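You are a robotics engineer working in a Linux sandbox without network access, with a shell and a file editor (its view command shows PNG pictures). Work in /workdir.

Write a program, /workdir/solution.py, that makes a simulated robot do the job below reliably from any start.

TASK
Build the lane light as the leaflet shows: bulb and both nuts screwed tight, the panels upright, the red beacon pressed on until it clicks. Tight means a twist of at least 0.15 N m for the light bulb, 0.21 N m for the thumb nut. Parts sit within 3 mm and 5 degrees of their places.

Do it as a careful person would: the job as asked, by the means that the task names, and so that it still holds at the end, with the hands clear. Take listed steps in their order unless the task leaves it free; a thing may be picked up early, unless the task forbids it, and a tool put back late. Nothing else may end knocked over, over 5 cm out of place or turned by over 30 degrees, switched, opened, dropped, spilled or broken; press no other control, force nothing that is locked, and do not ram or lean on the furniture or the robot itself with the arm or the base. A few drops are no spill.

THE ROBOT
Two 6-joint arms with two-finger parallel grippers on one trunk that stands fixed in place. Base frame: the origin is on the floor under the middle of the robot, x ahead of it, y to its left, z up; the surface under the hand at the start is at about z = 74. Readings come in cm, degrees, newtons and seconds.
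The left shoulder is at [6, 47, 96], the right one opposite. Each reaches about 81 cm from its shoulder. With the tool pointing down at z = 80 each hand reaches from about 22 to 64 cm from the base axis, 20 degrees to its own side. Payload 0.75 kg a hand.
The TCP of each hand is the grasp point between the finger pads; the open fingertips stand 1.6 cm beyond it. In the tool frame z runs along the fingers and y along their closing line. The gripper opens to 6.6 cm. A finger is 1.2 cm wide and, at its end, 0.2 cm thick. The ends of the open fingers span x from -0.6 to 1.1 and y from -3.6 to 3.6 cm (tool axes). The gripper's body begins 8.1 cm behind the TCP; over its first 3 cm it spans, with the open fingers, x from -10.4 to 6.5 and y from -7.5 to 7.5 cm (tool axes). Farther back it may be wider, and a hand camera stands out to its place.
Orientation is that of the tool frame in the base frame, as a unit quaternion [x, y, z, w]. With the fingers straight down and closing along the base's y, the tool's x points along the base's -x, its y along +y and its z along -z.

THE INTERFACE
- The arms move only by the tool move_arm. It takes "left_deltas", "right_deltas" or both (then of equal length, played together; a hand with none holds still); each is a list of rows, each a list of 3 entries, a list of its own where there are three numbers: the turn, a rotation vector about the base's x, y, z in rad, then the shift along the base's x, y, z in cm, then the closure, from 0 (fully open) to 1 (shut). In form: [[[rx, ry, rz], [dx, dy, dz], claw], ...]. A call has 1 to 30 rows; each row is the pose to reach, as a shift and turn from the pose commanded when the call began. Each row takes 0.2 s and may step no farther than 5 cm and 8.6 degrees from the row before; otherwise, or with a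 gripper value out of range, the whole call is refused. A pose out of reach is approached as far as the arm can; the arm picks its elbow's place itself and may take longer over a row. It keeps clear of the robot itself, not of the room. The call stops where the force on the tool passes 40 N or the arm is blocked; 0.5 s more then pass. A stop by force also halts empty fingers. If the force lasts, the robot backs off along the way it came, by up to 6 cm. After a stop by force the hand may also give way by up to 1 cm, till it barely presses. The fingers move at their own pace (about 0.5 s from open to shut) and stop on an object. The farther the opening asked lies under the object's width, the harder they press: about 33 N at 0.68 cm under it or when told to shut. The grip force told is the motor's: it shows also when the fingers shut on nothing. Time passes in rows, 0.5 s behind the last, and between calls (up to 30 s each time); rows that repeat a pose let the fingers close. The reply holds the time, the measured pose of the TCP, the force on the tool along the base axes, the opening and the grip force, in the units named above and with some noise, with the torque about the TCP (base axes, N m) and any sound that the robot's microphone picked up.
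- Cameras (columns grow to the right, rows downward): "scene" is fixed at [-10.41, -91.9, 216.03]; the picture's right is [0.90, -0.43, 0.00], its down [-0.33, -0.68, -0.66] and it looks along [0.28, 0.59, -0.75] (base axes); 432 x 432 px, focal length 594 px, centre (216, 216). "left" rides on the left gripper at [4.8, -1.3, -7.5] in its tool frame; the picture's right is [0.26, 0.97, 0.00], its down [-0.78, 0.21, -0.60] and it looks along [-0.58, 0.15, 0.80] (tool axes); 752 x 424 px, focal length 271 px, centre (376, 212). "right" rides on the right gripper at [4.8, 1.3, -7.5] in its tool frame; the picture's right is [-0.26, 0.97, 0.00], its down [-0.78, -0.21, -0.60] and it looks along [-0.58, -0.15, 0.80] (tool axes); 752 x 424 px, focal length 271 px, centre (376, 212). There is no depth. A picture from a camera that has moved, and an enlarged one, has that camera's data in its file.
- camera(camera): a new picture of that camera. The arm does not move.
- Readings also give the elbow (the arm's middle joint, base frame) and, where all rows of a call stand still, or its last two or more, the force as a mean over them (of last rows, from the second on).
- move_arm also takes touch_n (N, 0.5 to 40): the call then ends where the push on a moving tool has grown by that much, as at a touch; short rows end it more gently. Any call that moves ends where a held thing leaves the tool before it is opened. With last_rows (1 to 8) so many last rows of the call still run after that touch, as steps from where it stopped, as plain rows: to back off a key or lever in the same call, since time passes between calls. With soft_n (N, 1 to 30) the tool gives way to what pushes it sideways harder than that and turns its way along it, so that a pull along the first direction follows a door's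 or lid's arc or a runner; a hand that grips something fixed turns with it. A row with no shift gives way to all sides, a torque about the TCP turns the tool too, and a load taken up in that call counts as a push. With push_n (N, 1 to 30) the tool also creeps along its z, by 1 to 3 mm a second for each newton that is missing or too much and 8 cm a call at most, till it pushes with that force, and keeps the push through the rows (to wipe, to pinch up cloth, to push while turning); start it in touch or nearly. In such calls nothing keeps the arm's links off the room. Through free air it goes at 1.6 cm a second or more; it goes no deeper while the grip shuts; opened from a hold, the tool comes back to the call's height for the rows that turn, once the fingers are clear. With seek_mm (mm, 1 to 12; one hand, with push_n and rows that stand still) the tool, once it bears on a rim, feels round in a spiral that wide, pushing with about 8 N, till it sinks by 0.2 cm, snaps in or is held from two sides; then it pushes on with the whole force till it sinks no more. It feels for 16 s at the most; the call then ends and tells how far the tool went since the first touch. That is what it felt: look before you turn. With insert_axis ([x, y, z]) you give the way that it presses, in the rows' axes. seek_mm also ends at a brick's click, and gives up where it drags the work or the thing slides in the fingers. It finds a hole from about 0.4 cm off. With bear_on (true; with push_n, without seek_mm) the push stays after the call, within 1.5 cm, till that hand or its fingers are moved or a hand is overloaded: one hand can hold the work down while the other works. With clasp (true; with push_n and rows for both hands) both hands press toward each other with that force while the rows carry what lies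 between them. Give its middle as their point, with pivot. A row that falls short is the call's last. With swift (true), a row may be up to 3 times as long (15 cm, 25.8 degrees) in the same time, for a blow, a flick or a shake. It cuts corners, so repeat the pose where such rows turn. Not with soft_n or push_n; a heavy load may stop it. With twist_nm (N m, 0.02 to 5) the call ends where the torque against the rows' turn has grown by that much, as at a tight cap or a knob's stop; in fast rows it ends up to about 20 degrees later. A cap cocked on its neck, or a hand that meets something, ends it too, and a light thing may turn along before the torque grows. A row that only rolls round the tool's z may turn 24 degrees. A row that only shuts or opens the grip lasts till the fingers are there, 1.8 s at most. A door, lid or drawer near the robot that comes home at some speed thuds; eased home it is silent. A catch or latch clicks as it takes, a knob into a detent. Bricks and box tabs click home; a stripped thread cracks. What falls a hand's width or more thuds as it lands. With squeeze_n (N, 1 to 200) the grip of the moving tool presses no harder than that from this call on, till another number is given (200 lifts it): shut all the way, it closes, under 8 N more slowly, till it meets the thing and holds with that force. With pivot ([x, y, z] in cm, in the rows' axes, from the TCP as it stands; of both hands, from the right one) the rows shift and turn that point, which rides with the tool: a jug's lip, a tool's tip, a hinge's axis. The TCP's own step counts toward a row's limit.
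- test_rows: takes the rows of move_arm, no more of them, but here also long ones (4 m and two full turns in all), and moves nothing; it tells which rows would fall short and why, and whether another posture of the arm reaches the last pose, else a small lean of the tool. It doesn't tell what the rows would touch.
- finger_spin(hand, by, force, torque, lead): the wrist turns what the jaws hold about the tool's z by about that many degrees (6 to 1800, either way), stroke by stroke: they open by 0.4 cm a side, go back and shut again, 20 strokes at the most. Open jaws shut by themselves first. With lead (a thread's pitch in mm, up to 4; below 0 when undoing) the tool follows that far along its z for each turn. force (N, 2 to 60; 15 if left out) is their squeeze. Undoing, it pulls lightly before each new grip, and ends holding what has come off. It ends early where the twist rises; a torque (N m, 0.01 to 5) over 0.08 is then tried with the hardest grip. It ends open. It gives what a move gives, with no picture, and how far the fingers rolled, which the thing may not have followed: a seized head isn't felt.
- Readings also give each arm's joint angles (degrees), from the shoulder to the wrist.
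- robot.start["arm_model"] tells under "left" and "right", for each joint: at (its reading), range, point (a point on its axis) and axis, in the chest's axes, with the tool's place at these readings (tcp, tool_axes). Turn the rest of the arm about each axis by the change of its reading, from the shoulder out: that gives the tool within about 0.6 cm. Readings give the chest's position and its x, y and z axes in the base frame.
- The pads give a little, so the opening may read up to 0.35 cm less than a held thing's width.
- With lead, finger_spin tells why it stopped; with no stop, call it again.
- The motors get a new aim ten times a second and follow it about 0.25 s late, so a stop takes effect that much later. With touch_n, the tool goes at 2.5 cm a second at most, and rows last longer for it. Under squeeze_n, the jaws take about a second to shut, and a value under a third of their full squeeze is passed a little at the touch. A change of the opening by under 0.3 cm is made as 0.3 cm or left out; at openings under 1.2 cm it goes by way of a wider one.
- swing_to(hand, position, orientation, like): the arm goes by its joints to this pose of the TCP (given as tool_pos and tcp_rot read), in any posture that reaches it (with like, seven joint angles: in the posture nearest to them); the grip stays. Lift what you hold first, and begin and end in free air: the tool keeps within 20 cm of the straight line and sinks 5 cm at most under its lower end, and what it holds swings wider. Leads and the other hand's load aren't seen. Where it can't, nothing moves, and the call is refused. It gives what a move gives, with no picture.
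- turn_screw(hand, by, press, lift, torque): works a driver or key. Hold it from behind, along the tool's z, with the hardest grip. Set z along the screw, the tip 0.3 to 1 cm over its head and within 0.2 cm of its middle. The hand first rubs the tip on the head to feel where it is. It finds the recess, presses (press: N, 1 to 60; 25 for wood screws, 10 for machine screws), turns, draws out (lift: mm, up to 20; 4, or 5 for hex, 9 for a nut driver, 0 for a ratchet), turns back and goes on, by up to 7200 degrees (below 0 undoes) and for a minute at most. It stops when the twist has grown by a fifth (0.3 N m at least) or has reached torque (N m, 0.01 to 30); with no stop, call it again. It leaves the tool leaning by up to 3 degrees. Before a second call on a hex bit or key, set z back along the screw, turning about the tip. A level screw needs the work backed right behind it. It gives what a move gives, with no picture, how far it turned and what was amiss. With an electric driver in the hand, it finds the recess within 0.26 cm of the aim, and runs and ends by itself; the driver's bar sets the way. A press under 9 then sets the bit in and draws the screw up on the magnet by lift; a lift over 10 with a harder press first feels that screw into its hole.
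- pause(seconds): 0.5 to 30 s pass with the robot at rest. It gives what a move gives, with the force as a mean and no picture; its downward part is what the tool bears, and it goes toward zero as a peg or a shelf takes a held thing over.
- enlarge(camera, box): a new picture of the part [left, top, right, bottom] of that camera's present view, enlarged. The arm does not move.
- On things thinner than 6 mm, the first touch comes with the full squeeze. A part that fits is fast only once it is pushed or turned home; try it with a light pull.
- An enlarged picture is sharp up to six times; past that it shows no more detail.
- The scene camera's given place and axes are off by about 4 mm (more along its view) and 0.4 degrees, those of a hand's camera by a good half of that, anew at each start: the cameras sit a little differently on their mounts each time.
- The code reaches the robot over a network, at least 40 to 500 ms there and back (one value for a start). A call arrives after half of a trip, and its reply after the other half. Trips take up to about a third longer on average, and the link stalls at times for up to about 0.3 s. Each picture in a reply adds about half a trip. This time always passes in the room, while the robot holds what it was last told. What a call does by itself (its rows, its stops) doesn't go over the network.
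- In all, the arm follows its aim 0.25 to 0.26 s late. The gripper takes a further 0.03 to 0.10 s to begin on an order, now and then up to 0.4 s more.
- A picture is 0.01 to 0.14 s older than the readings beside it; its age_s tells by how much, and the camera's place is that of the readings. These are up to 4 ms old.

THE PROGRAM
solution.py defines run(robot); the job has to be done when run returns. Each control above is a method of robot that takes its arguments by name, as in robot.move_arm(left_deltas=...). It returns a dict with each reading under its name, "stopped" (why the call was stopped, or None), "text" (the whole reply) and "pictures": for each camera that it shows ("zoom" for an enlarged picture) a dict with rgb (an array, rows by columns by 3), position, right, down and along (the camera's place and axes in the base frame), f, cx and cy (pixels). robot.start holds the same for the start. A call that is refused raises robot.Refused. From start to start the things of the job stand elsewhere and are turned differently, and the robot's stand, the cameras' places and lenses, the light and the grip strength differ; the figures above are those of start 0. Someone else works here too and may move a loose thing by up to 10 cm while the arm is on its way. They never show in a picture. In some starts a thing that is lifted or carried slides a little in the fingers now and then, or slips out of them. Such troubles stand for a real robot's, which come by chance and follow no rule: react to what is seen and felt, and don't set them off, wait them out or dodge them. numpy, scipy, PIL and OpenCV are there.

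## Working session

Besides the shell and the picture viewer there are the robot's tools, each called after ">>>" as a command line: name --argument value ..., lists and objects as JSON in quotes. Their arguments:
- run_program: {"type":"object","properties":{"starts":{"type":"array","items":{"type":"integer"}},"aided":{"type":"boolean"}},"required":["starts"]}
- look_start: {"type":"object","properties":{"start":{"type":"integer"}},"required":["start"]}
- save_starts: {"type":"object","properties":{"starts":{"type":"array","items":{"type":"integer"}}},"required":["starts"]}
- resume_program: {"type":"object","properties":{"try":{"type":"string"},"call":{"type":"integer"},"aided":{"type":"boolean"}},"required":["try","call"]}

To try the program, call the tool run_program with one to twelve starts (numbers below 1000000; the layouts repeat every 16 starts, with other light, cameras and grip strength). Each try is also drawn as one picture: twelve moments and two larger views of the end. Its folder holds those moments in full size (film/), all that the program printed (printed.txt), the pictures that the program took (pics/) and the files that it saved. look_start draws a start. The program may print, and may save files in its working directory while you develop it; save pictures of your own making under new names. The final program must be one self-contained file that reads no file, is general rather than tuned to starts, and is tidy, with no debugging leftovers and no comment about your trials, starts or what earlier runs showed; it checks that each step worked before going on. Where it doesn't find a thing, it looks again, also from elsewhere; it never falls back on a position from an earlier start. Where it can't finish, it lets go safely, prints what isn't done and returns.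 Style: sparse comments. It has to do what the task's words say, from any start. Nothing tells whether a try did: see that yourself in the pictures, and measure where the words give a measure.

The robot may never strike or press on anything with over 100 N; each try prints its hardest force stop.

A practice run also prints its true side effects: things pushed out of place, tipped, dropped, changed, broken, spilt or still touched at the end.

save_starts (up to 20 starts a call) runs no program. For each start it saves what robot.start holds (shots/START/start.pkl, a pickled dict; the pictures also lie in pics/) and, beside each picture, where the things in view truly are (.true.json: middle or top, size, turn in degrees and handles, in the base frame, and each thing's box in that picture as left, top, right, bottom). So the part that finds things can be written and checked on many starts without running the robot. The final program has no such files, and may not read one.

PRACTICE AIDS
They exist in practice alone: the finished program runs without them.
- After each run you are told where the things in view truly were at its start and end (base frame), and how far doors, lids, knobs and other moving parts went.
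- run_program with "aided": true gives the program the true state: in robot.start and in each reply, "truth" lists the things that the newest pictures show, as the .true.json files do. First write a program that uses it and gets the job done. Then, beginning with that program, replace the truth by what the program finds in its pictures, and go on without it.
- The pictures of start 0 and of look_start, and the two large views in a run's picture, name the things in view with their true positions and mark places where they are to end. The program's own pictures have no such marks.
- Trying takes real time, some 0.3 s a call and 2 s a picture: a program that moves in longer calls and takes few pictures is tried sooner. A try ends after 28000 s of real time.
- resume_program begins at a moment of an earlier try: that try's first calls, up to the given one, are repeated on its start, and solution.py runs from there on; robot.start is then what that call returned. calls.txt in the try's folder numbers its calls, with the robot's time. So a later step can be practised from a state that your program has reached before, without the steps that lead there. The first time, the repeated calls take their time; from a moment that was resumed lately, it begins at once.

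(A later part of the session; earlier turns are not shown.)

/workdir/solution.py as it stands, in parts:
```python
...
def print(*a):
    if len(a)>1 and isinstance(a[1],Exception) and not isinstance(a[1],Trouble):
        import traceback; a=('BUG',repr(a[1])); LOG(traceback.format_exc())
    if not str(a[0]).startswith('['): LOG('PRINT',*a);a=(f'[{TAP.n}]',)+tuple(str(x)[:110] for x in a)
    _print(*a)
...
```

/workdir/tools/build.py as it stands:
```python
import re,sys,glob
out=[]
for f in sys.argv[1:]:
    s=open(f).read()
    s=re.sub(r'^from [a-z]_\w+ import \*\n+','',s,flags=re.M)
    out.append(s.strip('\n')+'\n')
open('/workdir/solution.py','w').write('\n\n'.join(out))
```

```bash
cd /workdir && cp -r src old/src_047 && python3 tools/build.py src/[a-z]_*.py && wc solution.py && cat src/a_geom.py src/b_shape.py src/c_parts.py
```

```text
  2392  15892 127154 solution.py
"""Builds the lane light: bulb, side panels, number panels, roof, thumb nuts, beacon.

The edges of the parts' models are fitted to the pictures, and one filter tracks the parts, the cameras and the arms' errors.
Lengths are in cm; poses are 4 x 4 matrices.
"""

import copy
import functools
import itertools

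import cv2
import numpy as np
from scipy.spatial import ConvexHull
from scipy.spatial.transform import Rotation

TABLE = 74.0
UP = np.array([0.0, 0.0, 1.0])
DOWN = np.diag([-1.0, 1.0, -1.0])
rad, deg, norm = np.radians, np.degrees, np.linalg.norm


# ---------------------------------------------------------------- geometry

def unit(v):
    v = np.asarray(v, float)
    return v / np.maximum(norm(v, axis=-1, keepdims=True), 1e-12)


def rot(v):
    return cv2.Rodrigues(np.asarray(v, float).reshape(3))[0]


def rotvec(R):
    return Rotation.from_matrix(R).as_rotvec()


def rot_x(degrees):
    return rot([rad(degrees), 0, 0])


def rot_y(degrees):
    return rot([0, rad(degrees), 0])


def rot_z(degrees):
    return rot([0, 0, rad(degrees)])


def pose(p=(0, 0, 0), R=None):
    T = np.eye(4)
    T[:3, 3] = p
    if R is not None:
        T[:3, :3] = R
    return T


def flat(x, y, yaw=0.0, z=TABLE):
    return pose((x, y, z), rot_z(yaw))


def inv(T):
    return pose(-T[:3, :3].T @ T[:3, 3], T[:3, :3].T)


def apply(T, P):
    return np.asarray(P, float) @ T[:3, :3].T + T[:3, 3]


def shifted(T, d):
    return pose(T[:3, 3] + d, T[:3, :3])


def raised(T, h):
    return shifted(T, UP * h)


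def turned(T, v, about):
    R = rot(v)
    return pose(about + R @ (T[:3, 3] - about), R @ T[:3, :3])


def nudged(T, x):
    return pose(T[:3, 3] + x[:3], rot(x[3:6]) @ T[:3, :3])


def between(A, B):
    """Shift and turn, in the outer axes, that take pose A to pose B."""
    return np.r_[B[:3, 3] - A[:3, 3], rotvec(B[:3, :3] @ A[:3, :3].T)]


def yaw_of(T):
    return deg(np.arctan2(T[1, 0] - T[0, 1], T[0, 0] + T[1, 1]))


def lean_of(T):
    return deg(np.arccos(np.clip(T[2, 2], -1, 1)))


def skew(v):
    return np.array([[0, -v[2], v[1]], [v[2], 0, -v[0]], [-v[1], v[0], 0]])


def lever(d):
    """Carries a small shift and turn over to a point that lies d farther on."""
    return np.block([[np.eye(3), -skew(d)], [np.zeros((3, 3)), np.eye(3)]])


def twice(R):
    return np.kron(np.eye(2), R)


def spread(shift, turn):
    """Covariance of a pose from standard deviations in cm and degrees."""
    return np.diag(np.r_[np.ones(3) * shift, np.ones(3) * rad(turn)] ** 2)
from a_geom import *


# ---------------------------------------------------------------- shapes

NOTHING, BLUE, GREEN, RED, BRASS, WOOD, WHITE, METAL, DARK, FINGER, GLARE, MAROON = range(12)


class Shape:
    """A part made of boxes, turned profiles, balls and convex hulls, in its own frame."""

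    def __init__(self, boxes=(), turned=(), balls=(), hulls=(), vague=None, glossy=False, detail=99.0):
        self.lo = np.array([b[0] for b in boxes], float).reshape(-1, 3)
        self.hi = np.array([b[1] for b in boxes], float).reshape(-1, 3)
        self.box_paint = np.array([b[2] for b in boxes], int)
        self.bands = np.array([(*xy, *a[:2], *b[:2], b[2]) for xy, profile in turned
                               for a, b in zip(profile, profile[1:])], float).reshape(-1, 7)
        self.balls = balls
        self.hulls = [(ConvexHull(corners), paint) for corners, paint in hulls]
        self.vague, self.glossy, self.detail = vague, glossy, detail
        ends = list(zip(self.lo, self.hi))
        for (x, y), profile in turned:
            r, z = max(p[0] for p in profile), [p[1] for p in profile]
            ends.append(((x - r, y - r, min(z)), (x + r, y + r, max(z))))
        ends += [(np.array(c) - r, np.array(c) + r) for c, r, _ in balls]
        ends += [(hull.min_bound, hull.max_bound) for hull, _ in self.hulls]
        ends = np.array(ends, float)
        self.middles, self.halves = ends.mean(1), (ends[:, 1] - ends[:, 0]) / 2
        self.corners = np.array(list(itertools.product(*zip(ends.min((0, 1)), ends.max((0, 1))))))
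        self.middle = self.corners.mean(0)
        self.radius = norm(self.corners[0] - self.middle)

    def cast(self, eye, rays):
        """Distance to, and paint of, the first surface that each ray meets."""
        depths, paints = [np.full((len(rays), 1), 1e4)], [[NOTHING]]
        rays = np.where(np.abs(rays) < 1e-9, 1e-9, rays)
        if len(self.lo):
            a, b = (self.lo - eye) / rays[:, None], (self.hi - eye) / rays[:, None]
            near, far = np.minimum(a, b).max(2), np.maximum(a, b).min(2)
            depths.append(np.where((near < far) & (near > 0), near, np.inf))
            paints.append(self.box_paint)
        if len(self.bands):
            x, y, r0, z0, r1, z1, paint = self.bands.T
            ex, ey, (dx, dy, dz) = eye[0] - x, eye[1] - y, rays.T[:, :, None]
            level = np.abs(z1 - z0) < 1e-6
            t = (z0 - eye[2]) / dz
            ring = (np.hypot(ex + t * dx, ey + t * dy) - r0) / np.where(level, r1 - r0, 1)
            best = np.where(level & (ring >= 0) & (ring <= 1) & (t > 0), t, np.inf)
            height = np.where(level, 1, z1 - z0)
            slope = (r1 - r0) / height
            r_eye = r0 + slope * (eye[2] - z0)
            a = dx * dx + dy * dy - (slope * dz) ** 2 + 1e-12
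            b = ex * dx + ey * dy - r_eye * slope * dz
            disc = b * b - a * (ex * ex + ey * ey - r_eye ** 2)
            for sign in (-1, 1):
                t = (-b + sign * np.sqrt(np.maximum(disc, 0))) / a
                part = (eye[2] + t * dz - z0) / height
                best = np.where(~level & (disc > 0) & (part >= 0) & (part <= 1) & (t > 0) & (t < best), t, best)
            depths.append(best)
            paints.append(paint)
        for centre, radius, paint in self.balls:
            b = rays @ (np.array(centre) - eye)
            disc = b * b - norm(np.array(centre) - eye) ** 2 + radius ** 2
            depths.append(np.where((disc > 0) & (b > 0), b - np.sqrt(np.abs(disc)), np.inf)[:, None])
            paints.append([paint])
        for hull, paint in self.hulls:
            rate = rays @ hull.equations[:, :3].T + 1e-12
            t = -(hull.equations @ np.r_[eye, 1]) / rate
            near, far = np.where(rate < 0, t, -np.inf).max(1), np.where(rate > 0, t, np.inf).min(1)
            depths.append(np.where((near < far) & (near > 0), near, np.inf)[:, None])
            paints.append([paint])
        depths = np.hstack(depths)
        depth, paint = depths.min(1), np.concatenate(paints).astype(int)[depths.argmin(1)]
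        if self.glossy:
            on_face = np.abs(np.abs(eye[1] + depth * rays[:, 1]) - self.hi[0, 1]) < 1e-6
            paint[on_face & (np.abs(rays[:, 1]) < 0.25)] = GLARE
        return depth, paint

    def outline(self, eye, step):
        """Points and tangents of all edges and contours, `step` radians apart as seen from eye."""
        points, tangents = [], []

        def line(a, b):
            n = int(np.clip(norm(unit(a - eye) - unit(b - eye)) / step, 2, 90))
            points.append(a + np.outer((np.arange(n) + 0.5) / n, b - a))
            tangents.append(np.tile(unit(b - a), (n, 1)))

        def circle(centre, radius, e1, e2):
            n = int(np.clip(6.3 * radius / norm(centre - eye) / step, 14, 120))
            angle = (np.arange(n)[:, None] + 0.3) * 2 * np.pi / n
            points.append(centre + radius * (np.cos(angle) * e1 + np.sin(angle) * e2))
            tangents.append(np.cos(angle) * e2 - np.sin(angle) * e1)

        for ends in zip(self.lo, self.hi):
            for axis, i, j in itertools.product(range(3), (0, 1), (0, 1)):
                a = ends[0].copy()
                a[axis - 1], a[axis - 2] = ends[i][axis - 1], ends[j][axis - 2]
                b = a.copy()
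                b[axis] = ends[1][axis]
                line(a, b)
        for hull, _ in self.hulls:
            facing = hull.equations @ np.r_[eye, 1] > 0
            for face, corner in zip(*np.nonzero(facing[:, None] & ~facing[hull.neighbors])):
                line(*hull.points[np.delete(hull.simplices[face], corner)])
        rims = {(x, y, r, z) for x, y, r0, z0, r1, z1, _ in self.bands for r, z in ((r0, z0), (r1, z1)) if r > 0}
        for x, y, r, z in sorted(rims):
            circle(np.array([x, y, z]), r, *np.eye(3)[:2])
        for x, y, r0, z0, r1, z1, _ in self.bands:
            if abs(z1 - z0) > 0.25:
                r_eye = r0 + (r1 - r0) * (eye[2] - z0) / (z1 - z0)
                off = np.hypot(eye[0] - x, eye[1] - y)
                for side in (-1, 1) if abs(r_eye) < off else ():
                    angle = np.arctan2(eye[1] - y, eye[0] - x) + side * np.arccos(r_eye / off)
                    c, s = np.cos(angle), np.sin(angle)
                    line(np.array([x + r0 * c, y + r0 * s, z0]), np.array([x + r1 * c, y + r1 * s, z1]))
        for centre, radius, _ in self.balls:
            sight = np.array(centre) - eye
            k = radius ** 2 / (sight @ sight)
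            e1 = unit(np.cross(sight, [0.31, 0.57, 0.76]))
            circle(centre - k * sight, radius * np.sqrt(1 - k), e1, np.cross(unit(sight), e1))
        points, tangents = np.vstack(points), np.vstack(tangents)
        keep = ~self.vague(points) if self.vague else slice(None)
        return points[keep], tangents[keep]


def solids(bodies):
    """Centres, axes and half sizes of the boxes round (shape, pose) pairs."""
    return (np.vstack([apply(T, shape.middles) for shape, T in bodies]),
            np.vstack([np.tile(T[:3, :3].T, (len(shape.middles), 1, 1)) for shape, T in bodies]),
            np.vstack([shape.halves for shape, T in bodies]))


def clearance(a, b, enough=4.0):
    """Least gap between two sets of boxes, by their separating axes."""
    offset = b[0] - a[0][:, None]
    outside = np.maximum(np.abs(np.einsum("mkx,nmx->nmk", b[1], offset)) - b[2], 0)
    i, j = np.nonzero(norm(outside, axis=2) < norm(a[2], axis=1)[:, None] + enough)
    if not len(i):
        return enough
    axes = np.hstack([a[1][i], b[1][j], np.cross(a[1][i][:, :, None], b[1][j][:, None]).reshape(-1, 9, 3)])
    gaps = np.abs(np.einsum("pkx,px->pk", axes, offset[i, j]))
    for boxes, k in ((a, i), (b, j)):
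        gaps -= (np.abs(axes @ boxes[1][k].transpose(0, 2, 1)) * boxes[2][k][:, None]).sum(2)
    length = norm(axes, axis=2)
    return min(enough, np.where(length > 1e-3, gaps / (length + 1e-9), -1e3).max(1).min())
from b_shape import *


# ---------------------------------------------------------------- the kit and the robot

PLATE, POST_TOP, STUD_TOP, SOCKET_TOP = 3.0, 11.0, 12.65, 2.45
ROOF_TOP, KNOB_TOP = POST_TOP + 0.6, POST_TOP + 2.4
PANEL_HEIGHT = 10.9
STUDS = [(-5.5, 8.5), (5.5, -8.5)]
SLOTS = [pose((0, y, 0.5), rot_x(2.7)) for y in (-6.75, -2.25, 2.25, 6.75)]
GLOBE = 5.55
APRON, WING = 22.0, 30.0  # of table in front of the lamp's middle, and at the least to the robot's right
JAWS = 6.6
TIP = np.array([0.35, 0.0, 1.63])


def slab(half_x, half_y, bottom, top, paint, x=0.0, y=0.0):
    return (x - half_x, y - half_y, bottom), (x + half_x, y + half_y, top), paint


def chamfered(P):
    on_top = (P[:, 2] > POST_TOP - 0.3) & (P[:, 2] < POST_TOP + 0.01)
    return on_top & (np.abs(P[:, 0]) < 6) & (np.abs(P[:, 1]) < 9) | (P[:, 2] < -0.55)


def lying(height, tilt):
    return pose(UP * height, rot_y(tilt))


class Kind:
    """A sort of part: its shape, its look, the ways it can rest on the table (the usual one first) and where it is gripped."""

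    def __init__(self, name, shape, paint, period, patch=(0, 0, 0, 0), rests=(pose(),), width=0.0, grip=0.0, depth=0.0, steepest=66):
        self.name, self.shape, self.paint, self.period, self.rests = name, shape, paint, period, rests
        self.anchor, self.size = np.array(patch[:3], float), patch[3]
        self.width, self.grip, self.depth, self.steepest = width, grip, depth, steepest

    def resting(self, x, y, yaw):
        return flat(x, y, yaw) @ self.rests[0]

    def settled(self, T, level=0.0):
        """The resting pose, on a surface so high over the table, that is nearest to T."""
        rest = min(self.rests, key=lambda rest: abs(lean_of(rest) - lean_of(T)))
        rest = flat(0, 0, yaw_of(T) if rest[2, 2] > 0.9 else deg(np.arctan2(T[1, 2], T[0, 2]))) @ rest
        return shifted(rest, (apply(T, self.anchor) - apply(rest, self.anchor)) * [1, 1, 0] + level * UP)


class Panel(Kind):
    """A panel with the same print, given by its strokes, on both faces. `tint` is the colour of either the print or its ground."""

    def __init__(self, name, half, paint, tint, strokes):
        shape = Shape([slab(half, 0.2, 0, PANEL_HEIGHT, paint)], glossy=True)
        super().__init__(name, shape, paint, 180, width=0.4, grip=PANEL_HEIGHT - 1.3, depth=1.0)
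        ink = np.vstack([np.linspace(a, b, int(norm(np.subtract(a, b)) / 0.5) + 2)[1:] for s in strokes for a, b in zip(s, s[1:])])
        ground = np.array(list(itertools.product(np.linspace(0.3 - half, half - 0.3, 8), np.linspace(0.3, PANEL_HEIGHT - 0.3, 8))))
        ground = ground[norm(ground[:, None] - ink, axis=2).min(1) > 0.9]
        self.tint, self.face = tint, np.insert(np.vstack([ink, ground]), 1, -0.2, axis=1)
        self.inked = np.arange(len(self.face)) < len(ink)


def ring(x, z, r):
    return [(x + r * np.cos(a), z + r * np.sin(a)) for a in np.linspace(0, 2 * np.pi, 14)]


LAMP = Kind("base", Shape(
    [slab(6.2, 9.2, -0.8, 0, BLUE), slab(3.8, 12.5, -PLATE, 0.4 - PLATE, METAL)] +
    [slab(1.0, 1.0, 0, POST_TOP, BLUE, x, y) for x in (-5.2, 5.2) for y in (-8.2, 8.2)],
    [((0, 0), [(1.97, 0), (1.97, SOCKET_TOP, WHITE), (1.345, SOCKET_TOP, WHITE), (1.345, 0.4, DARK), (0, 0.4, DARK)])] +
    [(xy, [(0.3, POST_TOP), (0.3, STUD_TOP - 0.1, METAL), (0.2, STUD_TOP, METAL), (0, STUD_TOP, METAL)]) for xy in STUDS],
    vague=chamfered), BLUE, 180, (0, 0, 1, 8), [lying(PLATE, 0)])
ROOF = Kind("roof", Shape(
    [slab(6.7, 9.7, 0, 0.6, BLUE)],
    [((0, 0), [(1.785, 0.6), (1.785, 2.2, WHITE), (1.585, 2.4, WHITE), (0, 2.4, WHITE)])] +
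    [(xy, [(0.395, 0.605), (0, 0.605, DARK)]) for xy in STUDS]), BLUE, 180, (0, 0, 0.5, 7.5), width=3.55, grip=1.65, depth=0.65)
BULB = Kind("bulb", Shape(
    turned=[((0, 0), [(0, -GLOBE), (0.85, -GLOBE, METAL), (1.29, -5.09, METAL), (1.29, -3.3, METAL), (1.31, -3.29, WHITE),
                      (1.425, -2.35, WHITE), (1.875, -1.25, WHITE)])],
    balls=[((0, 0, 0), 2.25, WHITE)]), WHITE, 0, (0, 0, 0, 2.25), [lying(2.25, 79), lying(GLOBE, 0)], width=4.5, depth=0.8)
NUT = Kind("thumb nut", Shape(
    turned=[((0, 0), [(0.32, 0), (0.75, 0, BRASS), (0.75, 0.4, BRASS), (1.38, 0.4, BRASS), (1.38, 1.5, BRASS), (0.32, 1.5, BRASS), (0.32, 0, DARK)])]),
    BRASS, 0, (0, 0, 1, 1.3), [pose(), lying(1.5, 180), lying(1.38, 90)], width=2.75, grip=1.05, depth=0.55, steepest=42)
BEACON = Kind("beacon", Shape(
    turned=[((0, 0), [(0, 0), (1.8, 0, MAROON), (2.4, 0, RED), (2.4, 3.05, RED), (2.08, 4.08, RED), (1.4, 4.6, RED), (0, 4.9, RED)])],
    detail=8), RED, 0, (0, 0, 2.3, 2.4), [lying(2.45, tilt) @ pose(-2.45 * UP) for tilt in (0, *range(90, 181, 18))],
    width=4.8, grip=1.9, depth=0.9)
HOLDER = Kind("bulb holder", Shape(
    [slab(3, 3, 0, 0.3, WOOD)],
    [((0, 0), [(2.4, 0.3), (2.4, 1.98, WOOD), (1.4, 1.98, WOOD), (1.4, 0.31, DARK), (0, 0.31, DARK)])]), WOOD, 90, (0, 0, 0.8, 3))
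SIDE = Panel("side panel", 4.65, GREEN, GREEN, [
    ring(-2.3, 5.6, 0.76), [(-1.05, 4.7), (-1.05, 6.4), (-0.4, 6.35), (-0.1, 5.95), (-0.4, 5.5), (-0.8, 5.45)],
    [(1.3, 6.4), (0.42, 6.4), (0.42, 4.85), (1.25, 4.85)], [(0.42, 5.65), (1.15, 5.65)], [(1.8, 4.7), (1.8, 6.4), (3, 4.85), (3, 6.4)]])
NUMBER = Panel("number panel", 7.65, WHITE, BLUE, [ring(0, 6.95, 1.95), [(1.85, 6), (1.7, 4.9), (1.3, 3.2), (0.3, 2.2), (-1.2, 1.9)]])
PANELS = [SIDE, SIDE, NUMBER, NUMBER]
LEAFLET = Kind("leaflet", Shape([slab(0.2, 21, 0, 33, NOTHING, x=0.2)]), WHITE, 360, rests=[lying(0, 20)])
RACK = Kind("panel rack", Shape([slab(6, 8.75, 0, 2, METAL)]), GREEN, 360)
FULL_RACK = Kind("panel rack", Shape(
    [slab(6, 8.75, 0, 2, METAL)], hulls=[(apply(T, kind.shape.corners), kind.paint) for kind, T in zip(PANELS, SLOTS)]),
    GREEN, 360, (0, -4.8, 6.7, 4.5))

HAND = Shape([((-2.7, -7.6, -10.1), (2.5, 7.6, -7.6), FINGER), ((-4.2, -2.2, -13.5), (1.8, 2.2, -10), FINGER),
              ((-11.2, -3, -13.6), (-4.2, 3, -9.6), FINGER), ((2.5, -2.4, -9.3), (6.4, 2.4, -6.7), FINGER)])
WRIST = Shape([((-3.8, -2.9, -22), (1.9, 2.9, -13.3), FINGER)])
UPPER_ARM, FOREARM = Shape([slab(4, 3.8, -3, 33, FINGER)]), Shape([slab(3.4, 2.9, -3, 31.8, FINGER)])


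def finger_boxes(gap):
    steps = [(1.63, 0.9, -0.35, 1.0, 0.45), (0.9, -0.3, -0.8, 1.25, 1.0), (-0.3, -2, -1.4, 1.6, 1.8), (-2, -8.1, -2.2, 2.8, 2.6)]
    return Shape([((x0, min(ys), z0), (x1, max(ys), z1), FINGER) for z1, z0, x0, x1, thick in steps
                  for ys in ((gap / 2, gap / 2 + thick), (-gap / 2, -gap / 2 - thick))])


def finger_hulls(gap, paint=FINGER, grow=0.0):
    inner, outer = 0.53 - grow / 2, 2.56 + grow
    tip = [(x, y, TIP[2] + grow) for x in (0.87 + grow, -0.13 - grow) for y in (-grow / 2, 0.16 + grow)]
    tip += [(x, y, -3.7) for x in (1.91 + grow, -2.05 - grow) for y in (inner, outer)]
    knuckle = [(x + grow * np.sign(x), y, z) for y in (inner, outer)
               for x, z in ((1.85, -3.6), (2.5, -4.8), (2.8, -5.4), (2.4, -8), (-2.2, -8), (-1.6, -3.6))]
    return Shape(hulls=[((np.array(c) + [0, gap / 2, 0]) * [1, side, 1], paint) for c in (tip, knuckle) for side in (-1, 1)],
                 vague=lambda P: P[:, 2] < -2.2)


def within(across, height, lean, yaw):
    return np.r_[across, across, height, rad([lean, lean, yaw])]


class Thread:
    """How a part is screwed on: its pitch in cm, the fingers' squeeze in N, and the twist in N m at which it is tight."""

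    def __init__(self, pitch, squeeze, twist):
        self.pitch, self.squeeze, self.twist = pitch, squeeze, twist


class Seat:
    """A place for a part on a target (or on the table). The part enters `mouth` above its home, and rests `rest` above it."""

    def __init__(self, target, home, mouth=0.0, rest=0.0, tip=((0, 0, 0),), tolerance=within(0.3, 0.3, 2, 3)):
        self.target, self.home, self.mouth, self.rest = target, home, mouth, rest
        self.tip, self.tolerance = np.array(tip, float), tolerance

    def at(self, height=0.0):
        return raised(self.target.pose @ self.home if self.target else self.home, height)

    def holds(self, thing):
        return thing.parent is self.target and norm((thing.T - self.home)[:3, 3] * [1, 1, 0.2]) < 1

    def bears(self, thing, rest):
        """Whether a part stands upright in this seat, no higher than `rest`."""
        T = inv(self.home) @ thing.T
        return self.holds(thing) and norm(T[:2, 3]) < 0.45 and T[2, 3] < rest + 0.25 and lean_of(T) < 5

    def early(self, rest):
        """The same seat, for a part that is let go higher up and slides home."""
        return Seat(self.target, self.home, self.mouth, rest, self.tip, self.tolerance)


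def slot(kind, target, home, mouth):
    half = kind.shape.halves[0, 0]
    return Seat(target, home, mouth, 0, [(-half, 0, 0), (half, 0, 0)], within(0.1, 0.3, 1, 0.6))
```

```bash
cd /workdir && cat src/m_job.py; python3 -m pyflakes solution.py 2>&1 | head; grep -n "import \|os\.\|environ\|open(\|pickle\|truth\|print(" solution.py
```

```text
from l_rescue import *


# ---------------------------------------------------------------- the job

class Job(Rescuer):
    def __init__(self, robot):
        super().__init__(robot)
        lamp, snug = self.lamp, lambda lean, yaw: within(0.08, 0.3, lean, yaw)
        self.aims, self.reserved = {}, []
        self.seats = {
            BULB: [Seat(lamp, pose(UP * (0.4 + GLOBE)), SOCKET_TOP - 0.4, 0.9, [-UP * GLOBE], within(0.1, 0.3, 1, 9))],
            SIDE: [slot(SIDE, lamp, flat(0, y, 0, 0), POST_TOP) for y in (-8.33, 8.33)],
            NUMBER: [slot(NUMBER, lamp, flat(x, 0, 90, 0), POST_TOP) for x in (5.33, -5.33)],
            ROOF: [Seat(lamp, pose(UP * POST_TOP), STUD_TOP - POST_TOP, 0, [(*xy, 0) for xy in STUDS], snug(0.7, 0.45))],
            NUT: [Seat(lamp, pose((*xy, ROOF_TOP)), STUD_TOP - ROOF_TOP, 0.6, tolerance=snug(1.5, 9)) for xy in STUDS],
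            BEACON: [Seat(self.roof, pose(UP * (ROOF_TOP - POST_TOP)), KNOB_TOP - ROOF_TOP, 0.2, tolerance=snug(1.2, 9))]}

    def berths(self, thing):
        """The free seats in which a part can stand."""
        seats = self.seats.get(thing.kind, []) + [self.cup] * (thing is self.bulb)
        twins = [t for t in self.things if t.known and t.kind is thing.kind and t is not thing]
        return [seat for seat in seats if not any(map(seat.holds, twins))]

    def refresh(self):
        """Finds again the loose things that are no longer seen in their places."""
        picture = self.shoot(self.scene)
        for thing in self.holder, self.roof, self.beacon, *self.nuts:
            if thing.known and not thing.parent:
                last = thing.pose
                if coated(picture, thing.kind, relative(self.scene, thing)[0], self.blockers(self.scene, thing)) < 0.15:
                    if not self.find(self.scene, picture, thing, last[:3, 3]):
                        thing.lay(last)

    def relocate(self, thing):
        """Finds a lost part: in a seat under where it last was, or wherever it has got to."""
        last = thing.pose
        for arm in self.arms:
            self.park(arm)
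        for seat in self.berths(thing):
            if norm((seat.at() - last)[:2, 3]) < 3:
                arm = min(self.arms, key=lambda arm: norm(arm.chain.shoulder - last[:3, 3]))
                thing.put(seat.target, raised(seat.home, seat.rest), spread([0.2, 0.2, 0.3 * seat.mouth], 2))
                if sum(self.look(eye, [*self.marks(seat), thing], self.outline(thing), 4)[-1].share > 0.75
                       for eye in (arm.eye, self.other(arm).eye, self.scene)) > 1:
                    thing.known = True
                    return
        thing.put(None, last, on_table(3, 30))
        if thing.kind in PANELS:
            return self.trace(thing)
        hints = self.spots(self.scene, self.shoot(self.scene), thing, thing.kind, last[:3, 3])[:1]
        eyes = itertools.chain([self.scene], (self.visit(thing, hint, UP, [self.scene.pose]) for hint in hints))
        if not any(self.scan(eye, [thing], last[:3, 3]) for eye in eyes):
            self.search([thing], last[:3, 3])
        self.inspect(thing)

    def deposit(self, arm, seat):
        thing = arm.held
        if seat.target:
            self.insert(arm, seat)
            self.leave(arm, seat)
            self.check(arm, thing, seat, seat.rest)
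        else:
            self.lay_down(arm, seat)

    def put_aside(self, arm, anyhow=False):
        """Frees a hand, if it can: a panel goes back into the rack, anything else onto the table, upright or `anyhow`."""
        thing = arm.held
        seats = (seat for seat, _ in self.free_spots(thing, [arm.chain.shoulder, self.lamp.pose[:3, 3]], self.reserved))
        if anyhow:
            T = pose(R=DOWN @ thing.T[:3, :3])
            T = raised(T, -apply(T, thing.kind.shape.corners)[:, 2].min())
            seats = (Seat(None, flat(*seat.at()[:2, 3]) @ T) for seat in seats)
        elif thing.kind in PANELS:
            others = solids([(t.kind.shape, t.pose) for t in self.panels if t is not thing])
            seats = [slot(thing.kind, self.rack, T, 1.5) for T in SLOTS]
            seats = [seat for seat in seats if clearance(solids([(thing.kind.shape, seat.at())]), others) > 1.5]
        seat = next((seat for seat in seats if self.approach(arm, seat)), None)
        if seat:
            self.deposit(arm, seat)
        return bool(seat)

    def empty_hands(self, but=None):
        for arm in self.arms:
            if arm.held and arm.held.kind is not but and not self.put_aside(arm):
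                self.put_aside(arm, anyhow=True)

    def choose(self, kind):
        """The next part of a kind and its seat: the seat that is hardest to serve, with the part that serves it best."""
        parts = [thing for thing in self.things if thing.kind is kind and not thing.fitted]
        seats = [seat for seat in self.seats[kind] if not any(t.fitted and t.kind is kind and seat.holds(t) for t in self.things)]
        for thing in parts:
            if thing.carried:
                return thing, self.aims.get(thing, seats[0])
        for thing in self.things:
            if thing.kind in self.seats and not thing.known:
                self.relocate(thing)
        for thing, seat in itertools.product(parts, seats):
            if seat.holds(thing):
                return thing, seat
        self.refresh()
        if kind in PANELS:
            seats = [min((seat.early(2.5), seat), key=lambda s: min(price(self.plan(parts[0], s)[0]) + 2 * s.rest, DETOUR)) for seat in seats]
        if len(parts) == 1:
            return parts[0], seats[0]
        prices = np.array([[price(self.plan(thing, seat)[0]) for seat in seats] for thing in parts])
        order = min(([0, 1], [1, 0]), key=lambda order: np.minimum(prices[order, [0, 1]], 99).sum())
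        hardest = np.nan_to_num(prices[order, [0, 1]], posinf=0).argmax()
        return parts[order[hardest]], seats[hardest]

    def fetch(self, thing, seat):
        """Passes a part on, over the table or from hand to hand, till a hand holds it that can fit it. Returns that arm."""
        for _ in range(9):
            if thing.carried:
                arm = thing.parent
                if self.approach(arm, seat):
                    return arm
                if not (thing.kind not in PANELS and self.put_aside(arm) or self.regrip(arm, seat) or self.put_aside(arm)):
                    raise Trouble(f"the {thing.kind.name} sits badly in the fingers")
                continue
            part, (chain, blockers) = thing, self.plan(thing, seat)
            self.reserved = [(thing.kind.shape, chain[0].seat.at())] if blockers else []
            if blockers:
                part = blockers[0]
                chain = min((self.plan(part, s, self.reserved)[0] for s in self.seats[part.kind]), key=price)
            elif np.isinf(price(chain)) and thing is not self.bulb:
                chain = [self.salvage(thing, seat, thing.pose)]
            if np.isinf(price(chain)) and thing is not self.roof:
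                self.shove(part, seat)
                self.relocate(part)
                continue
            if np.isinf(price(chain)):
                raise Trouble(f"no hand can take the {part.kind.name} to its place")
            carry = chain[0]
            self.pick(part, carry)
            if carry.meeting is not None:
                self.pass_over(part, chain)
            elif carry.way is not None and part.kind in PANELS:
                self.examine(carry.arm)
            elif carry.seat not in (seat, None) and self.approach(carry.arm, carry.seat):
                self.deposit(carry.arm, carry.seat)
            elif part is not thing:
                self.empty_hands()
        raise Trouble(f"the {thing.kind.name} did not get to its place")

    def fit_next(self, kind, thread):
        self.empty_hands(but=kind)
        thing, seat = self.choose(kind)
        self.aims[thing] = seat
        rest = seat.rest if thread else 0
        if kind is BEACON or not (thing.threaded or seat.bears(thing, rest)):
            arm = self.fetch(thing, seat)
            arm.heard = ""
            self.insert(arm, seat)
            if kind is BEACON:
                self.press(arm)
            self.leave(arm, seat)
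            self.check(arm, thing, seat, rest)
            if kind is BEACON and "snap" not in arm.heard:
                raise Trouble("the beacon did not click")
        if thread:
            self.screw(thing, seat, thread)
        thing.put(seat.target, seat.home, spread([0.08, 0.08, 0.02], [0.1, 0.1, 0.4]))
        thing.fitted = True

    def recover(self):
        """Takes the working hands up and clear."""
        for arm in sorted(set(self.arms) - self.parked, key=lambda arm: (bool(arm.held), arm.side)):
            self.unclench(arm)
            if not arm.held and self.other(arm).held and norm((arm.pose - self.other(arm).pose)[:3, 3]) < 14:
                arm.straight(eased(arm, arm.pose @ pose(-6 * UP)))
            elif arm.pose[2, 3] < TABLE + 30:
                (self.lift_out if arm.held else self.withdraw)(arm)

    def persist(self, tries, action, *arguments):
        """Whether an action worked in so many tries."""
        for attempt in range(tries):
            try:
                if attempt:
                    self.recover()
                action(*arguments)
                return True
            except Exception as trouble:
                print("setback:", trouble)
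        return False

    def finish(self):
        self.recover()
        self.empty_hands()
        for arm in self.arms:
            self.park(arm)

    def build(self):
        """Works through the leaflet. Returns the names of the parts that are not fitted."""
        bulb, nut = Thread(0.36, 18, 0.15), Thread(0.1, 200, 0.21)
        steps = [(BULB, bulb), *((kind, None) for kind in (*PANELS, ROOF)), (NUT, nut), (NUT, nut), (BEACON, None)]
        if self.persist(3, self.survey):
            while steps and self.persist(7, self.fit_next, *steps[0]):
                steps.pop(0)
        self.persist(3, self.finish)
        return [kind.name for kind, _ in steps]


def run(robot):
    missing = Job(robot).build()
    print("Not done: " + ", ".join(missing) if missing else "The lane light is built.")
python3.13: No module named pyflakes
7:import copy
8:import functools
9:import itertools
11:import cv2
12:import numpy as np
13:from scipy.spatial import ConvexHull
14:from scipy.spatial.transform import Rotation
2370:                print("setback:", trouble)
2392:    print("Not done: " + ", ".join(missing) if missing else "The lane light is built.")
```

```bash
cd /workdir && cat src/k_hand.py
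```

```text
from j_scout import *


# ---------------------------------------------------------------- taking and leaving parts

TWIST_DOUBT = 0.12  # N m, the joints' friction in a reading


class Handler(Scout):
    def confirm(self, arm, thing):
        """Checks with the hand's camera that a thing still is where it was."""
        thing.loosen(thing.give(0.5))
        found = self.look(arm.eye, [thing], self.outline(thing))[0]
        if not found.good and not (thing.kind in PANELS and found.count >= (0.5 if thing.parent is self.rack else 0.4) * found.shown):
            thing.known = thing.carried
            raise Trouble(f"the {thing.kind.name} is not where it was")

    def pick(self, thing, carry):
        arm, kind, giver = carry.arm, thing.kind, thing.parent if thing.carried else None
        drawn, body = self.lane(arm, thing.pose @ carry.grasp, thing), solids([(kind.shape, thing.pose)])

        def goal(back):
            tool = thing.pose @ carry.grasp
            return backed(arm, tool, back, drawn) if carry.way is None else eased(arm, tool @ pose(-back * carry.way))

        if not giver:
            self.engage(arm)
        self.parked.discard(arm)
        arm.claw = 1 - opening(kind) / JAWS
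        clear = kind.shape.corners[:, 2].max() - kind.grip + kind.depth
        while carry.way is not None and clear < 6 and clearance(solids([(finger_boxes(0), goal(clear))]), body) < 0:
            clear += 0.25
        arm.failures.append(goal(0))
        self.travel(arm, goal(clear + 3))
        for height in (clear + 1.0, 0.7):
            self.confirm(arm, thing)
            if height < 1:
                arm.settle(goal(clear + 0.5), TIP, within(0.2, 0.5, 2, 2))
            arm.straight(goal(height))
        self.confirm(arm, thing)
        arm.straight(goal(0.25))
        arm.settle(goal(0), TIP, within(0.12, 0.17, 1.5, 1.5), 6)
        arm.grip(0)
        T = inv(arm.pose) @ thing.pose
        askew = np.cross(T[:3, 1], [0, np.sign(T[1, 1]), 0]) * (kind in PANELS)
        if not -min(0.45, 0.6 * kind.width) < arm.gap - kind.width < 0.3 + 2 * norm(askew):
            thing.known = bool(giver) or carry.way is None
            self.unclench(arm)
            raise Trouble(f"the {kind.name} was not gripped")
        arm.failures.pop()
        T = turned(T, unit(askew) * np.arcsin(norm(askew)), TIP - UP * kind.depth)
        T[1, 3] = -(T[:3, :3] @ (UP * kind.grip))[1]
        if giver:
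            self.let_go(giver)
            giver.straight(shifted(giver.pose, -7 * giver.pose[:3, 2]))
        thing.put(arm, T, spread(0.03, 0.8))
        arm.held = thing
        thing.loosen(thing.give(1.5))
        if giver:
            self.park(giver)
        else:
            self.lift_out(arm)
        thing.loosen(thing.give(0.5))
        self.look(arm.eye, [thing], self.outline(thing))

    def unclench(self, arm):
        """Opens fingers that have shut on something which they are not to hold."""
        if arm.claw == 1 and arm.gap > 0.1 and not arm.held:
            arm.grip(min(JAWS, arm.gap + 2))

    def lift_out(self, arm):
        """Raises the held part till it is free. One that reaches under the base is drawn out first."""
        thing, lift = arm.held, 3.5
        obstacles, base = self.obstacles(arm, [thing], False), solids([(LAMP.shape, self.lamp.pose)])
        gap = lambda way, others: clearance(solids([(thing.kind.shape, shifted(thing.pose, way))]), others)
        if thing is self.roof and thing.pose[2, 3] < TABLE + 1.5 and gap(2 * UP, base) < 0.3:
            ways = (far * rot_z(bearing)[:, 0] + 0.9 * UP for far in range(1, 8) for bearing in range(0, 360, 30))
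            way = next((way for way in ways if gap(way, obstacles) > 0.3 and gap(way + 1.2 * UP, base) > 1), 0)
            arm.straight(eased(arm, shifted(arm.pose, way)))
        while thing.kind in PANELS and lift < 14 and gap(lift * UP, obstacles) < 0.9:
            lift += 0.5
        arm.straight(eased(arm, raised(arm.pose, lift)))

    def let_go(self, arm):
        thing, arm.held = arm.held, None
        arm.relax()
        arm.grip(opening(thing.kind))

    def marks(self, seat):
        """The things that show where a seat is."""
        return [self.lamp, self.roof] if self.roof.fitted else [seat.target]

    def watch(self, arm, seat, slip):
        """Measures the held part and its target with all cameras. Returns the doubt at its tip, in cm."""
        thing, points = arm.held, apply(seat.at(seat.mouth), seat.tip)
        thing.loosen(thing.give(slip))
        self.look(arm.eye, [thing, *self.marks(seat)], np.vstack([self.outline(thing), points]))
        views = [self.look(eye, [*self.marks(seat), thing], points, 3.0)[-1] for eye in (self.other(arm).eye, self.scene)]
        if sum(view.count - 0.6 * view.shown for view in views) < 0:
            return np.inf
        T, J = relative(seat.target, thing)
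        rows = [(lever(T[:3, :3] @ point) @ J)[:2] for point in seat.tip]
        return max(np.trace(row @ self.belief.P @ row.T) for row in rows) ** 0.5

    def approach(self, arm, seat):
        """The tool's pose, as a function of the held part's height over its home; None if the arm can't get there."""
        thing = arm.held
        turn = Site(self, arm, thing, seat, holds=[inv(thing.T)]).best(0)[1]
        return None if turn is None else lambda height: seat.at(height) @ turn @ inv(thing.T)

    def align(self, arm, seat, goal):
        """Brings the held part's tip just over the mouth of its seat. Returns the doubt that is left."""
        for step in range(6):
            doubt = self.watch(arm, seat, 0.25 if step else 1.0)
            if not self.approach(arm, seat):
                raise Trouble(f"the {arm.held.kind.name} has turned in the fingers")
            tip = apply(arm.held.T, seat.tip.mean(0) * UP)
            miss = between(arm.pose @ pose(tip), goal(seat.mouth + 0.4) @ pose(tip))
            if np.abs(miss / seat.tolerance).max() < 1 and doubt < 0.2:
                break
            if norm(miss[:3]) > 1.2:
                arm.straight(goal(seat.mouth + 1.0))
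            else:
                arm.settle(goal(seat.mouth + 0.4), tip, 0.8 * seat.tolerance, 6)
        return doubt

    def sink(self, arm, goal, until, stride):
        """Lowers the held part to a height, or till it bears on something. Returns the height that it reached."""
        height, extra = arm.pose[2, 3] - goal(0)[2, 3], 0.0
        while height > until + 0.03 and extra < 0.7:
            target = goal(max(height - stride, until - 0.2) - extra)
            if arm.held.kind is NUT:
                arm.edge(target, arm.held.T[:3, 3], within(0.06, 0.15, 1.5, 9), touching=True)
            else:
                arm.straight(target, step=0.6, touching=True)
            before, height = height, arm.pose[2, 3] - goal(0)[2, 3]
            if before - height < 0.12 or arm.pose[2, 3] > target[2, 3] + 0.7:
                extra += 0.25 + (arm.force[2] > 7)
        return height

    def enter(self, arm, seat, goal):
        """Lowers the held part into its seat, jiggling it where it catches. Returns whether it is in."""
        thing, inside = arm.held, max(seat.mouth - 1.3, seat.rest)
        slack = 0.4 * (seat.mouth - inside)
        for depth, stride, enough in (inside, 0.5, slack), (seat.rest, 2.0, 2.5 if thing.kind in PANELS else slack):
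            height = self.sink(arm, goal, depth, stride)
            for strength in (1.0, 1.7):
                if height > depth + enough:
                    arm.shake(strength)
                    height = self.sink(arm, goal, depth, stride)
            if depth is inside:
                self.watch(arm, seat, 1.0)
                tips = apply(inv(seat.at()) @ thing.pose, seat.tip)
                if lean_of(thing.pose) > 5 or (tips - seat.tip)[:, 2].max() > inside + slack + 0.1:
                    return False
        return height < max(inside + slack, seat.rest + 1) and height < seat.rest + 2.5

    def insert(self, arm, seat):
        points, goal = apply(seat.at(seat.mouth), seat.tip), self.approach(arm, seat)
        self.travel(arm, goal(seat.mouth + 3))
        self.look(arm.eye, self.marks(seat))
        for bearing, allowed in (135, 0.3), (115, 0.3), (155, 0.4), (100, 0.5), (135, np.inf):
            self.attend(arm, [goal(seat.rest)], points, bearing)
            if self.align(arm, seat, goal) <= allowed and self.enter(arm, seat, goal):
                return
            arm.straight(goal(seat.mouth + 1.5))
        raise Trouble(f"the {arm.held.kind.name} did not go in")

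    def leave(self, arm, seat):
        """Opens the fingers and draws back."""
        thing = arm.held
        if seat.target:
            height = np.clip((thing.pose - seat.at())[2, 3], 0, 0 if thing.kind in (*PANELS, BEACON) else seat.rest + 0.1)
            thing.put(seat.target, raised(seat.home, height), spread([0.1, 0.1, 0.25], 1.5))
        else:
            thing.lay(thing.kind.settled(thing.pose), 0.4, 4)
        self.let_go(arm)
        self.withdraw(arm, thing)

    def withdraw(self, arm, thing=None):
        arm.straight(backed(arm, arm.pose, 4.5, self.lane(arm, arm.pose, thing)))

    def lay_down(self, arm, seat):
        thing, goal = arm.held, self.approach(arm, seat)
        self.travel(arm, goal(3.5))
        thing.loosen(thing.give(1.0))
        self.look(arm.eye, [thing, self.lamp])
        arm.straight(goal(1.0))
        arm.settle(goal(0.7), TIP, within(0.25, 0.4, 2, 3), 4)
        self.sink(arm, goal, -0.1, 0.5)
        self.leave(arm, seat)
        self.confirm(arm, thing)

    def check(self, arm, thing, seat, rest):
        for eyes in (arm.eye, self.other(arm).eye, self.scene), (self.scene, arm.eye):
            seen = any([self.look(eye, [*self.marks(seat), thing], self.outline(thing), 3)[-1].good for eye in eyes])
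            if seen and seat.bears(thing, rest):
                return
            thing.loosen(thing.give(2))
        thing.known = seen
        raise Trouble(f"the {thing.kind.name} does not sit right")

    def press(self, arm):
        """Pushes the held part straight down, harder and harder, till it is heard to snap home."""
        start, push = arm.pose, np.zeros(6)
        while "snap" not in arm.heard and push[2] > -10 and arm.force[2] < 34:
            push += np.r_[0.03 * arm.force[:2], -0.3, -0.7 * between(start, arm.pose)[3:]]
            if arm.send([arm.holding(arm.aim(nudged(start, push)))] * 2):
                break
        arm.follow([arm.q], touching=True)

    def arc(self, thing, seat):
        """The arm, grasp, first angle and span with which a part in its seat is best turned."""
        best, angles = (-np.inf, None), np.arange(0, -360, -5)
        for tilt, arm in itertools.product(sorted(range(-60, 61, 3), key=abs), self.arms):
            hold, obstacles = grasp(thing.kind, tilt), self.obstacles(arm, [thing], False)
            tools = np.array([seat.at() @ pose(R=rot_z(a)) @ hold for a in angles])
            free = np.minimum(*(arm.chain.solve(tools + pose(UP * h) - pose())[1] for h in (0, seat.rest))) > 3
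            merit = lambda span: np.log(np.clip(span, 1, 200)) - abs(tilt) / 40
            if merit(5 * free.sum()) > best[0]:
                free = [ok and np.isfinite(crowding(arm, tool, opening(thing.kind), obstacles, 0.5)) for ok, tool in zip(free, tools)]
                runs = [5 * (free[i:] + free[:i] + [False]).index(False) - 5 for i in range(len(free))]
                span = min(max(runs), 270)
                if span >= 20 and merit(span) > best[0]:
                    best = merit(span), (arm, hold, angles[np.argmax(runs)] - (max(runs) - span) / 2, span)
        if best[1] is None:
            raise Trouble(f"no hand can turn the {thing.kind.name}")
        return best[1]

    def height(self, arm, thing, seat):
        """Measures how high a part stands over its home."""
        thing.loosen(spread([0.01, 0.01, 0.1], 0.1))
        own = self.look(arm.eye, [*self.marks(seat), thing])[-1]
        other = self.look(self.other(arm).eye, [*self.marks(seat), thing], self.outline(thing), 4)[-1]
        if not own.good and not other.good:
            thing.known = False
            raise Trouble(f"the {thing.kind.name} is not where it was")
        return thing.T[2, 3] - seat.home[2, 3]

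    def screw(self, thing, seat, thread):
        """Turns a part down, stroke by stroke, till it is home and stands the twist that is asked."""
        kind, z = thing.kind, thing.T[2, 3] - seat.home[2, 3]
        arm, hold, first, span = self.arc(thing, seat)
        tool = lambda angle, z: seat.at(z) @ pose(R=rot_z(first - angle)) @ hold
        angle = lambda: (first - yaw_of(inv(seat.at()) @ arm.pose @ inv(hold)) + 40) % 360 - 40
        twist = lambda: (arm.torque + np.cross((arm.pose - seat.at())[:3, 3], arm.force) / 100)[2]

        def stroke(a, b, z, pitch, pace, **options):
            angles = np.linspace(a, b, int(abs(b - a) / pace) + 2)[1:]
            return arm.follow([arm.aim(tool(c, z - pitch * (c - a) / 360)) for c in angles], **options)

        def prove(z):
            """The greatest twist, read at rest between small steps."""
            most = 0.0
            for a in range(0, min(span, 24), 4):
                if stroke(a, a + 4, z, 0, 1.5, touching=True):
                    break
                most = max(most, twist())
                if most > thread.twist + TWIST_DOUBT:
                    break
            return most

        self.engage(arm)
        arm.claw = 1 - opening(kind) / JAWS
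        self.travel(arm, backed(arm, tool(0, z), 3, 0))
        z = self.height(arm, thing, seat)
        arm.straight(tool(0, z))
        total, due, jams, proofs, firm = 0, 0, 0, 0, False
        while proofs < 3:
            if total >= due:
                z, due = self.height(arm, thing, seat), total + 200
            if jams > 2 or total * thread.pitch / 360 > 2 * seat.rest:
                raise Trouble(f"the {kind.name} does not go down its thread")
            arm.settle(tool(0, z), TIP, within(0.12, 0.15, 1.5, 4))
            arm.grip(0, thread.squeeze)
            if firm and z < 0.6 * seat.rest:
                most = prove(z)
                firm = most > 0.7 * thread.twist
                proofs += 3 if most > thread.twist + TWIST_DOUBT else most > thread.twist + TWIST_DOUBT / 3
                jams += firm and not proofs
            else:
                free = 360 * (z - 0.12) / thread.pitch
                end, pace = (min(span, free), 4.8) if free > 110 else (min(span, 110), 3.8)
                stopped = stroke(0, end, z, thread.pitch, pace, touching=True, twist_nm=0.2 if z < 0.6 * seat.rest else 0.3)
                firm = bool(stopped) or twist() > 0.17
                z -= thread.pitch * angle() / 360
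                if stopped and z > 0.6 * seat.rest:
                    jams += 1
                    stroke(angle(), -15, z, thread.pitch, 3.8, touching=True)
            total, due = total + max(angle(), 10), 0 if firm else due
            arm.grip(opening(kind))
            thing.T[2, 3] = seat.home[2, 3] + max(z, 0)
            thing.threaded |= z < 0.4 * seat.rest
            if proofs < 3:
                stroke(angle(), 0, max(z, 0), 0, 4.8)
        arm.straight(backed(arm, arm.pose, 4, 0))
        self.check(arm, thing, seat, 0.3 * seat.rest)
```

```bash
cd /workdir && python3 - <<'E'
import ast,re,collections
s=open('solution.py').read()
t=ast.parse(s)
names=collections.Counter()
for n in ast.walk(t):
    if isinstance(n,ast.Name) and isinstance(n.ctx,ast.Load): names[n.id]+=1
    if isinstance(n,ast.Attribute) and isinstance(n.ctx,ast.Load): names[n.attr]+=1
for n in ast.walk(t):
    if isinstance(n,(ast.FunctionDef,ast.ClassDef)) and not names[n.name] and not n.name.startswith('__'): print('unused def',n.name)
    if isinstance(n,ast.Name) and isinstance(n.ctx,ast.Store) and not names[n.id] and n.id!='_': print('unused name',n.id,n.lineno)
    if isinstance(n,ast.Attribute) and isinstance(n.ctx,ast.Store) and not names[n.attr]: print('unused attr',n.attr,n.lineno)
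for f in ast.walk(t):
    if isinstance(f,ast.FunctionDef):
        loads={n.id for n in ast.walk(f) if isinstance(n,ast.Name) and isinstance(n.ctx,ast.Load)}
        for a in f.args.args:
            if a.arg not in loads and a.arg!='self': print('unused arg',f.name,a.arg)
        for n in ast.walk(f):
            if isinstance(n,ast.Name) and isinstance(n.ctx,ast.Store) and n.id not in loads and n.id!='_': print('unused local',f.name,n.id)
print([l for l in s.splitlines() if '#' in l])
print(max(map(len,s.splitlines())))
E
grep -n -i "start\b\|trial\|run \|earlier\|debug" solution.py | head -20
```

```text
unused def run
['# ---------------------------------------------------------------- geometry', '# ---------------------------------------------------------------- shapes', '# ---------------------------------------------------------------- the kit and the robot', "APRON, WING = 22.0, 30.0  # of table in front of the lamp's middle, and at the least to the robot's right", '# ---------------------------------------------------------------- pictures', '# ---------------------------------------------------------------- kinematics', '# ---------------------------------------------------------------- belief', '# ---------------------------------------------------------------- arms', '# ---------------------------------------------------------------- sight', 'FINEST = 27  # pixels per cm', '        if shape.glossy and body.parent is eye.arm is not None:  # seen edge-on', '# ---------------------------------------------------------------- planning', 'ROOM = Shape([slab(70, 150, 0, TABLE, NOTHING, x=70 - APRON), slab(90, 20, 0, 200, NOTHING, y=86)])  # about the lamp', 'DETOUR = 50  # the price of a relay that only brings a part nearer', '# ----------------------------------------------------------------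 getting about and finding things', '# ---------------------------------------------------------------- taking and leaving parts', "TWIST_DOUBT = 0.12  # N m, the joints' friction in a reading", '# ---------------------------------------------------------------- fallen parts', '            prices = prices + 12 * norm(holds - gripped, axis=(1, 2))  # a skew grip would wrench the rack round', '# ---------------------------------------------------------------- the job']
151
614:        starts = [fit(small, shape, start, T, prior, others, (9, 5)).T for start in starts]
615:    best = max((fit(picture, shape, start, T, prior, others, (6, 4, 2.5)) for start in starts), key=lambda f: f.merit)
836:        start = robot.start
839:        self.chain = Chain(start["arm_model"][name], np.array(start["chest position"]))
843:        self.note(start)
845:        self.eye = Eye(belief, name, start["pictures"][name], self)
952:        start, shift = self.pose, between(self.pose, goal)
954:        return self.follow([self.aim(nudged(start, shift * k / n)) for k in range(1, n + 1)], **options)
1015:        self.scene = Eye(self.belief, "scene", robot.start["pictures"]["scene"])
1339:        obstacles, start = self.obstacles(arm, [arm.held]), arm.q
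1340:        bend = arm.bend((start + goal) / 2)
1386:        ends, rng = [room(start), room(goal)], np.random.default_rng(1)
1390:                path = [start, away(start, *a), away(goal, *b), goal]
1394:                a, b = (away(q, rng.uniform(0, 20), rng.uniform(0, 1.5)) for q in (start, goal))
1395:                via = away((start + goal) / 2, 15) + rng.normal(0, [15, 12, 15, 15, 15, 15])
1396:                if possible(via) and free([start, a, via, b, goal], *margins):
1397:                    return careful([start, a, via, b, goal])
1805:        start, push = arm.pose, np.zeros(6)
1807:            push += np.r_[0.03 * arm.force[:2], -0.3, -0.7 * between(start, arm.pose)[3:]]
1808:            if arm.send([arm.holding(arm.aim(nudged(start, push)))] * 2):
```

```bash
cd /workdir && cp solution.py old/solution_clean_048.py && md5sum solution.py
```

```text
9b922c74c828f6cb26375ea4fd6da7cd  solution.py
```

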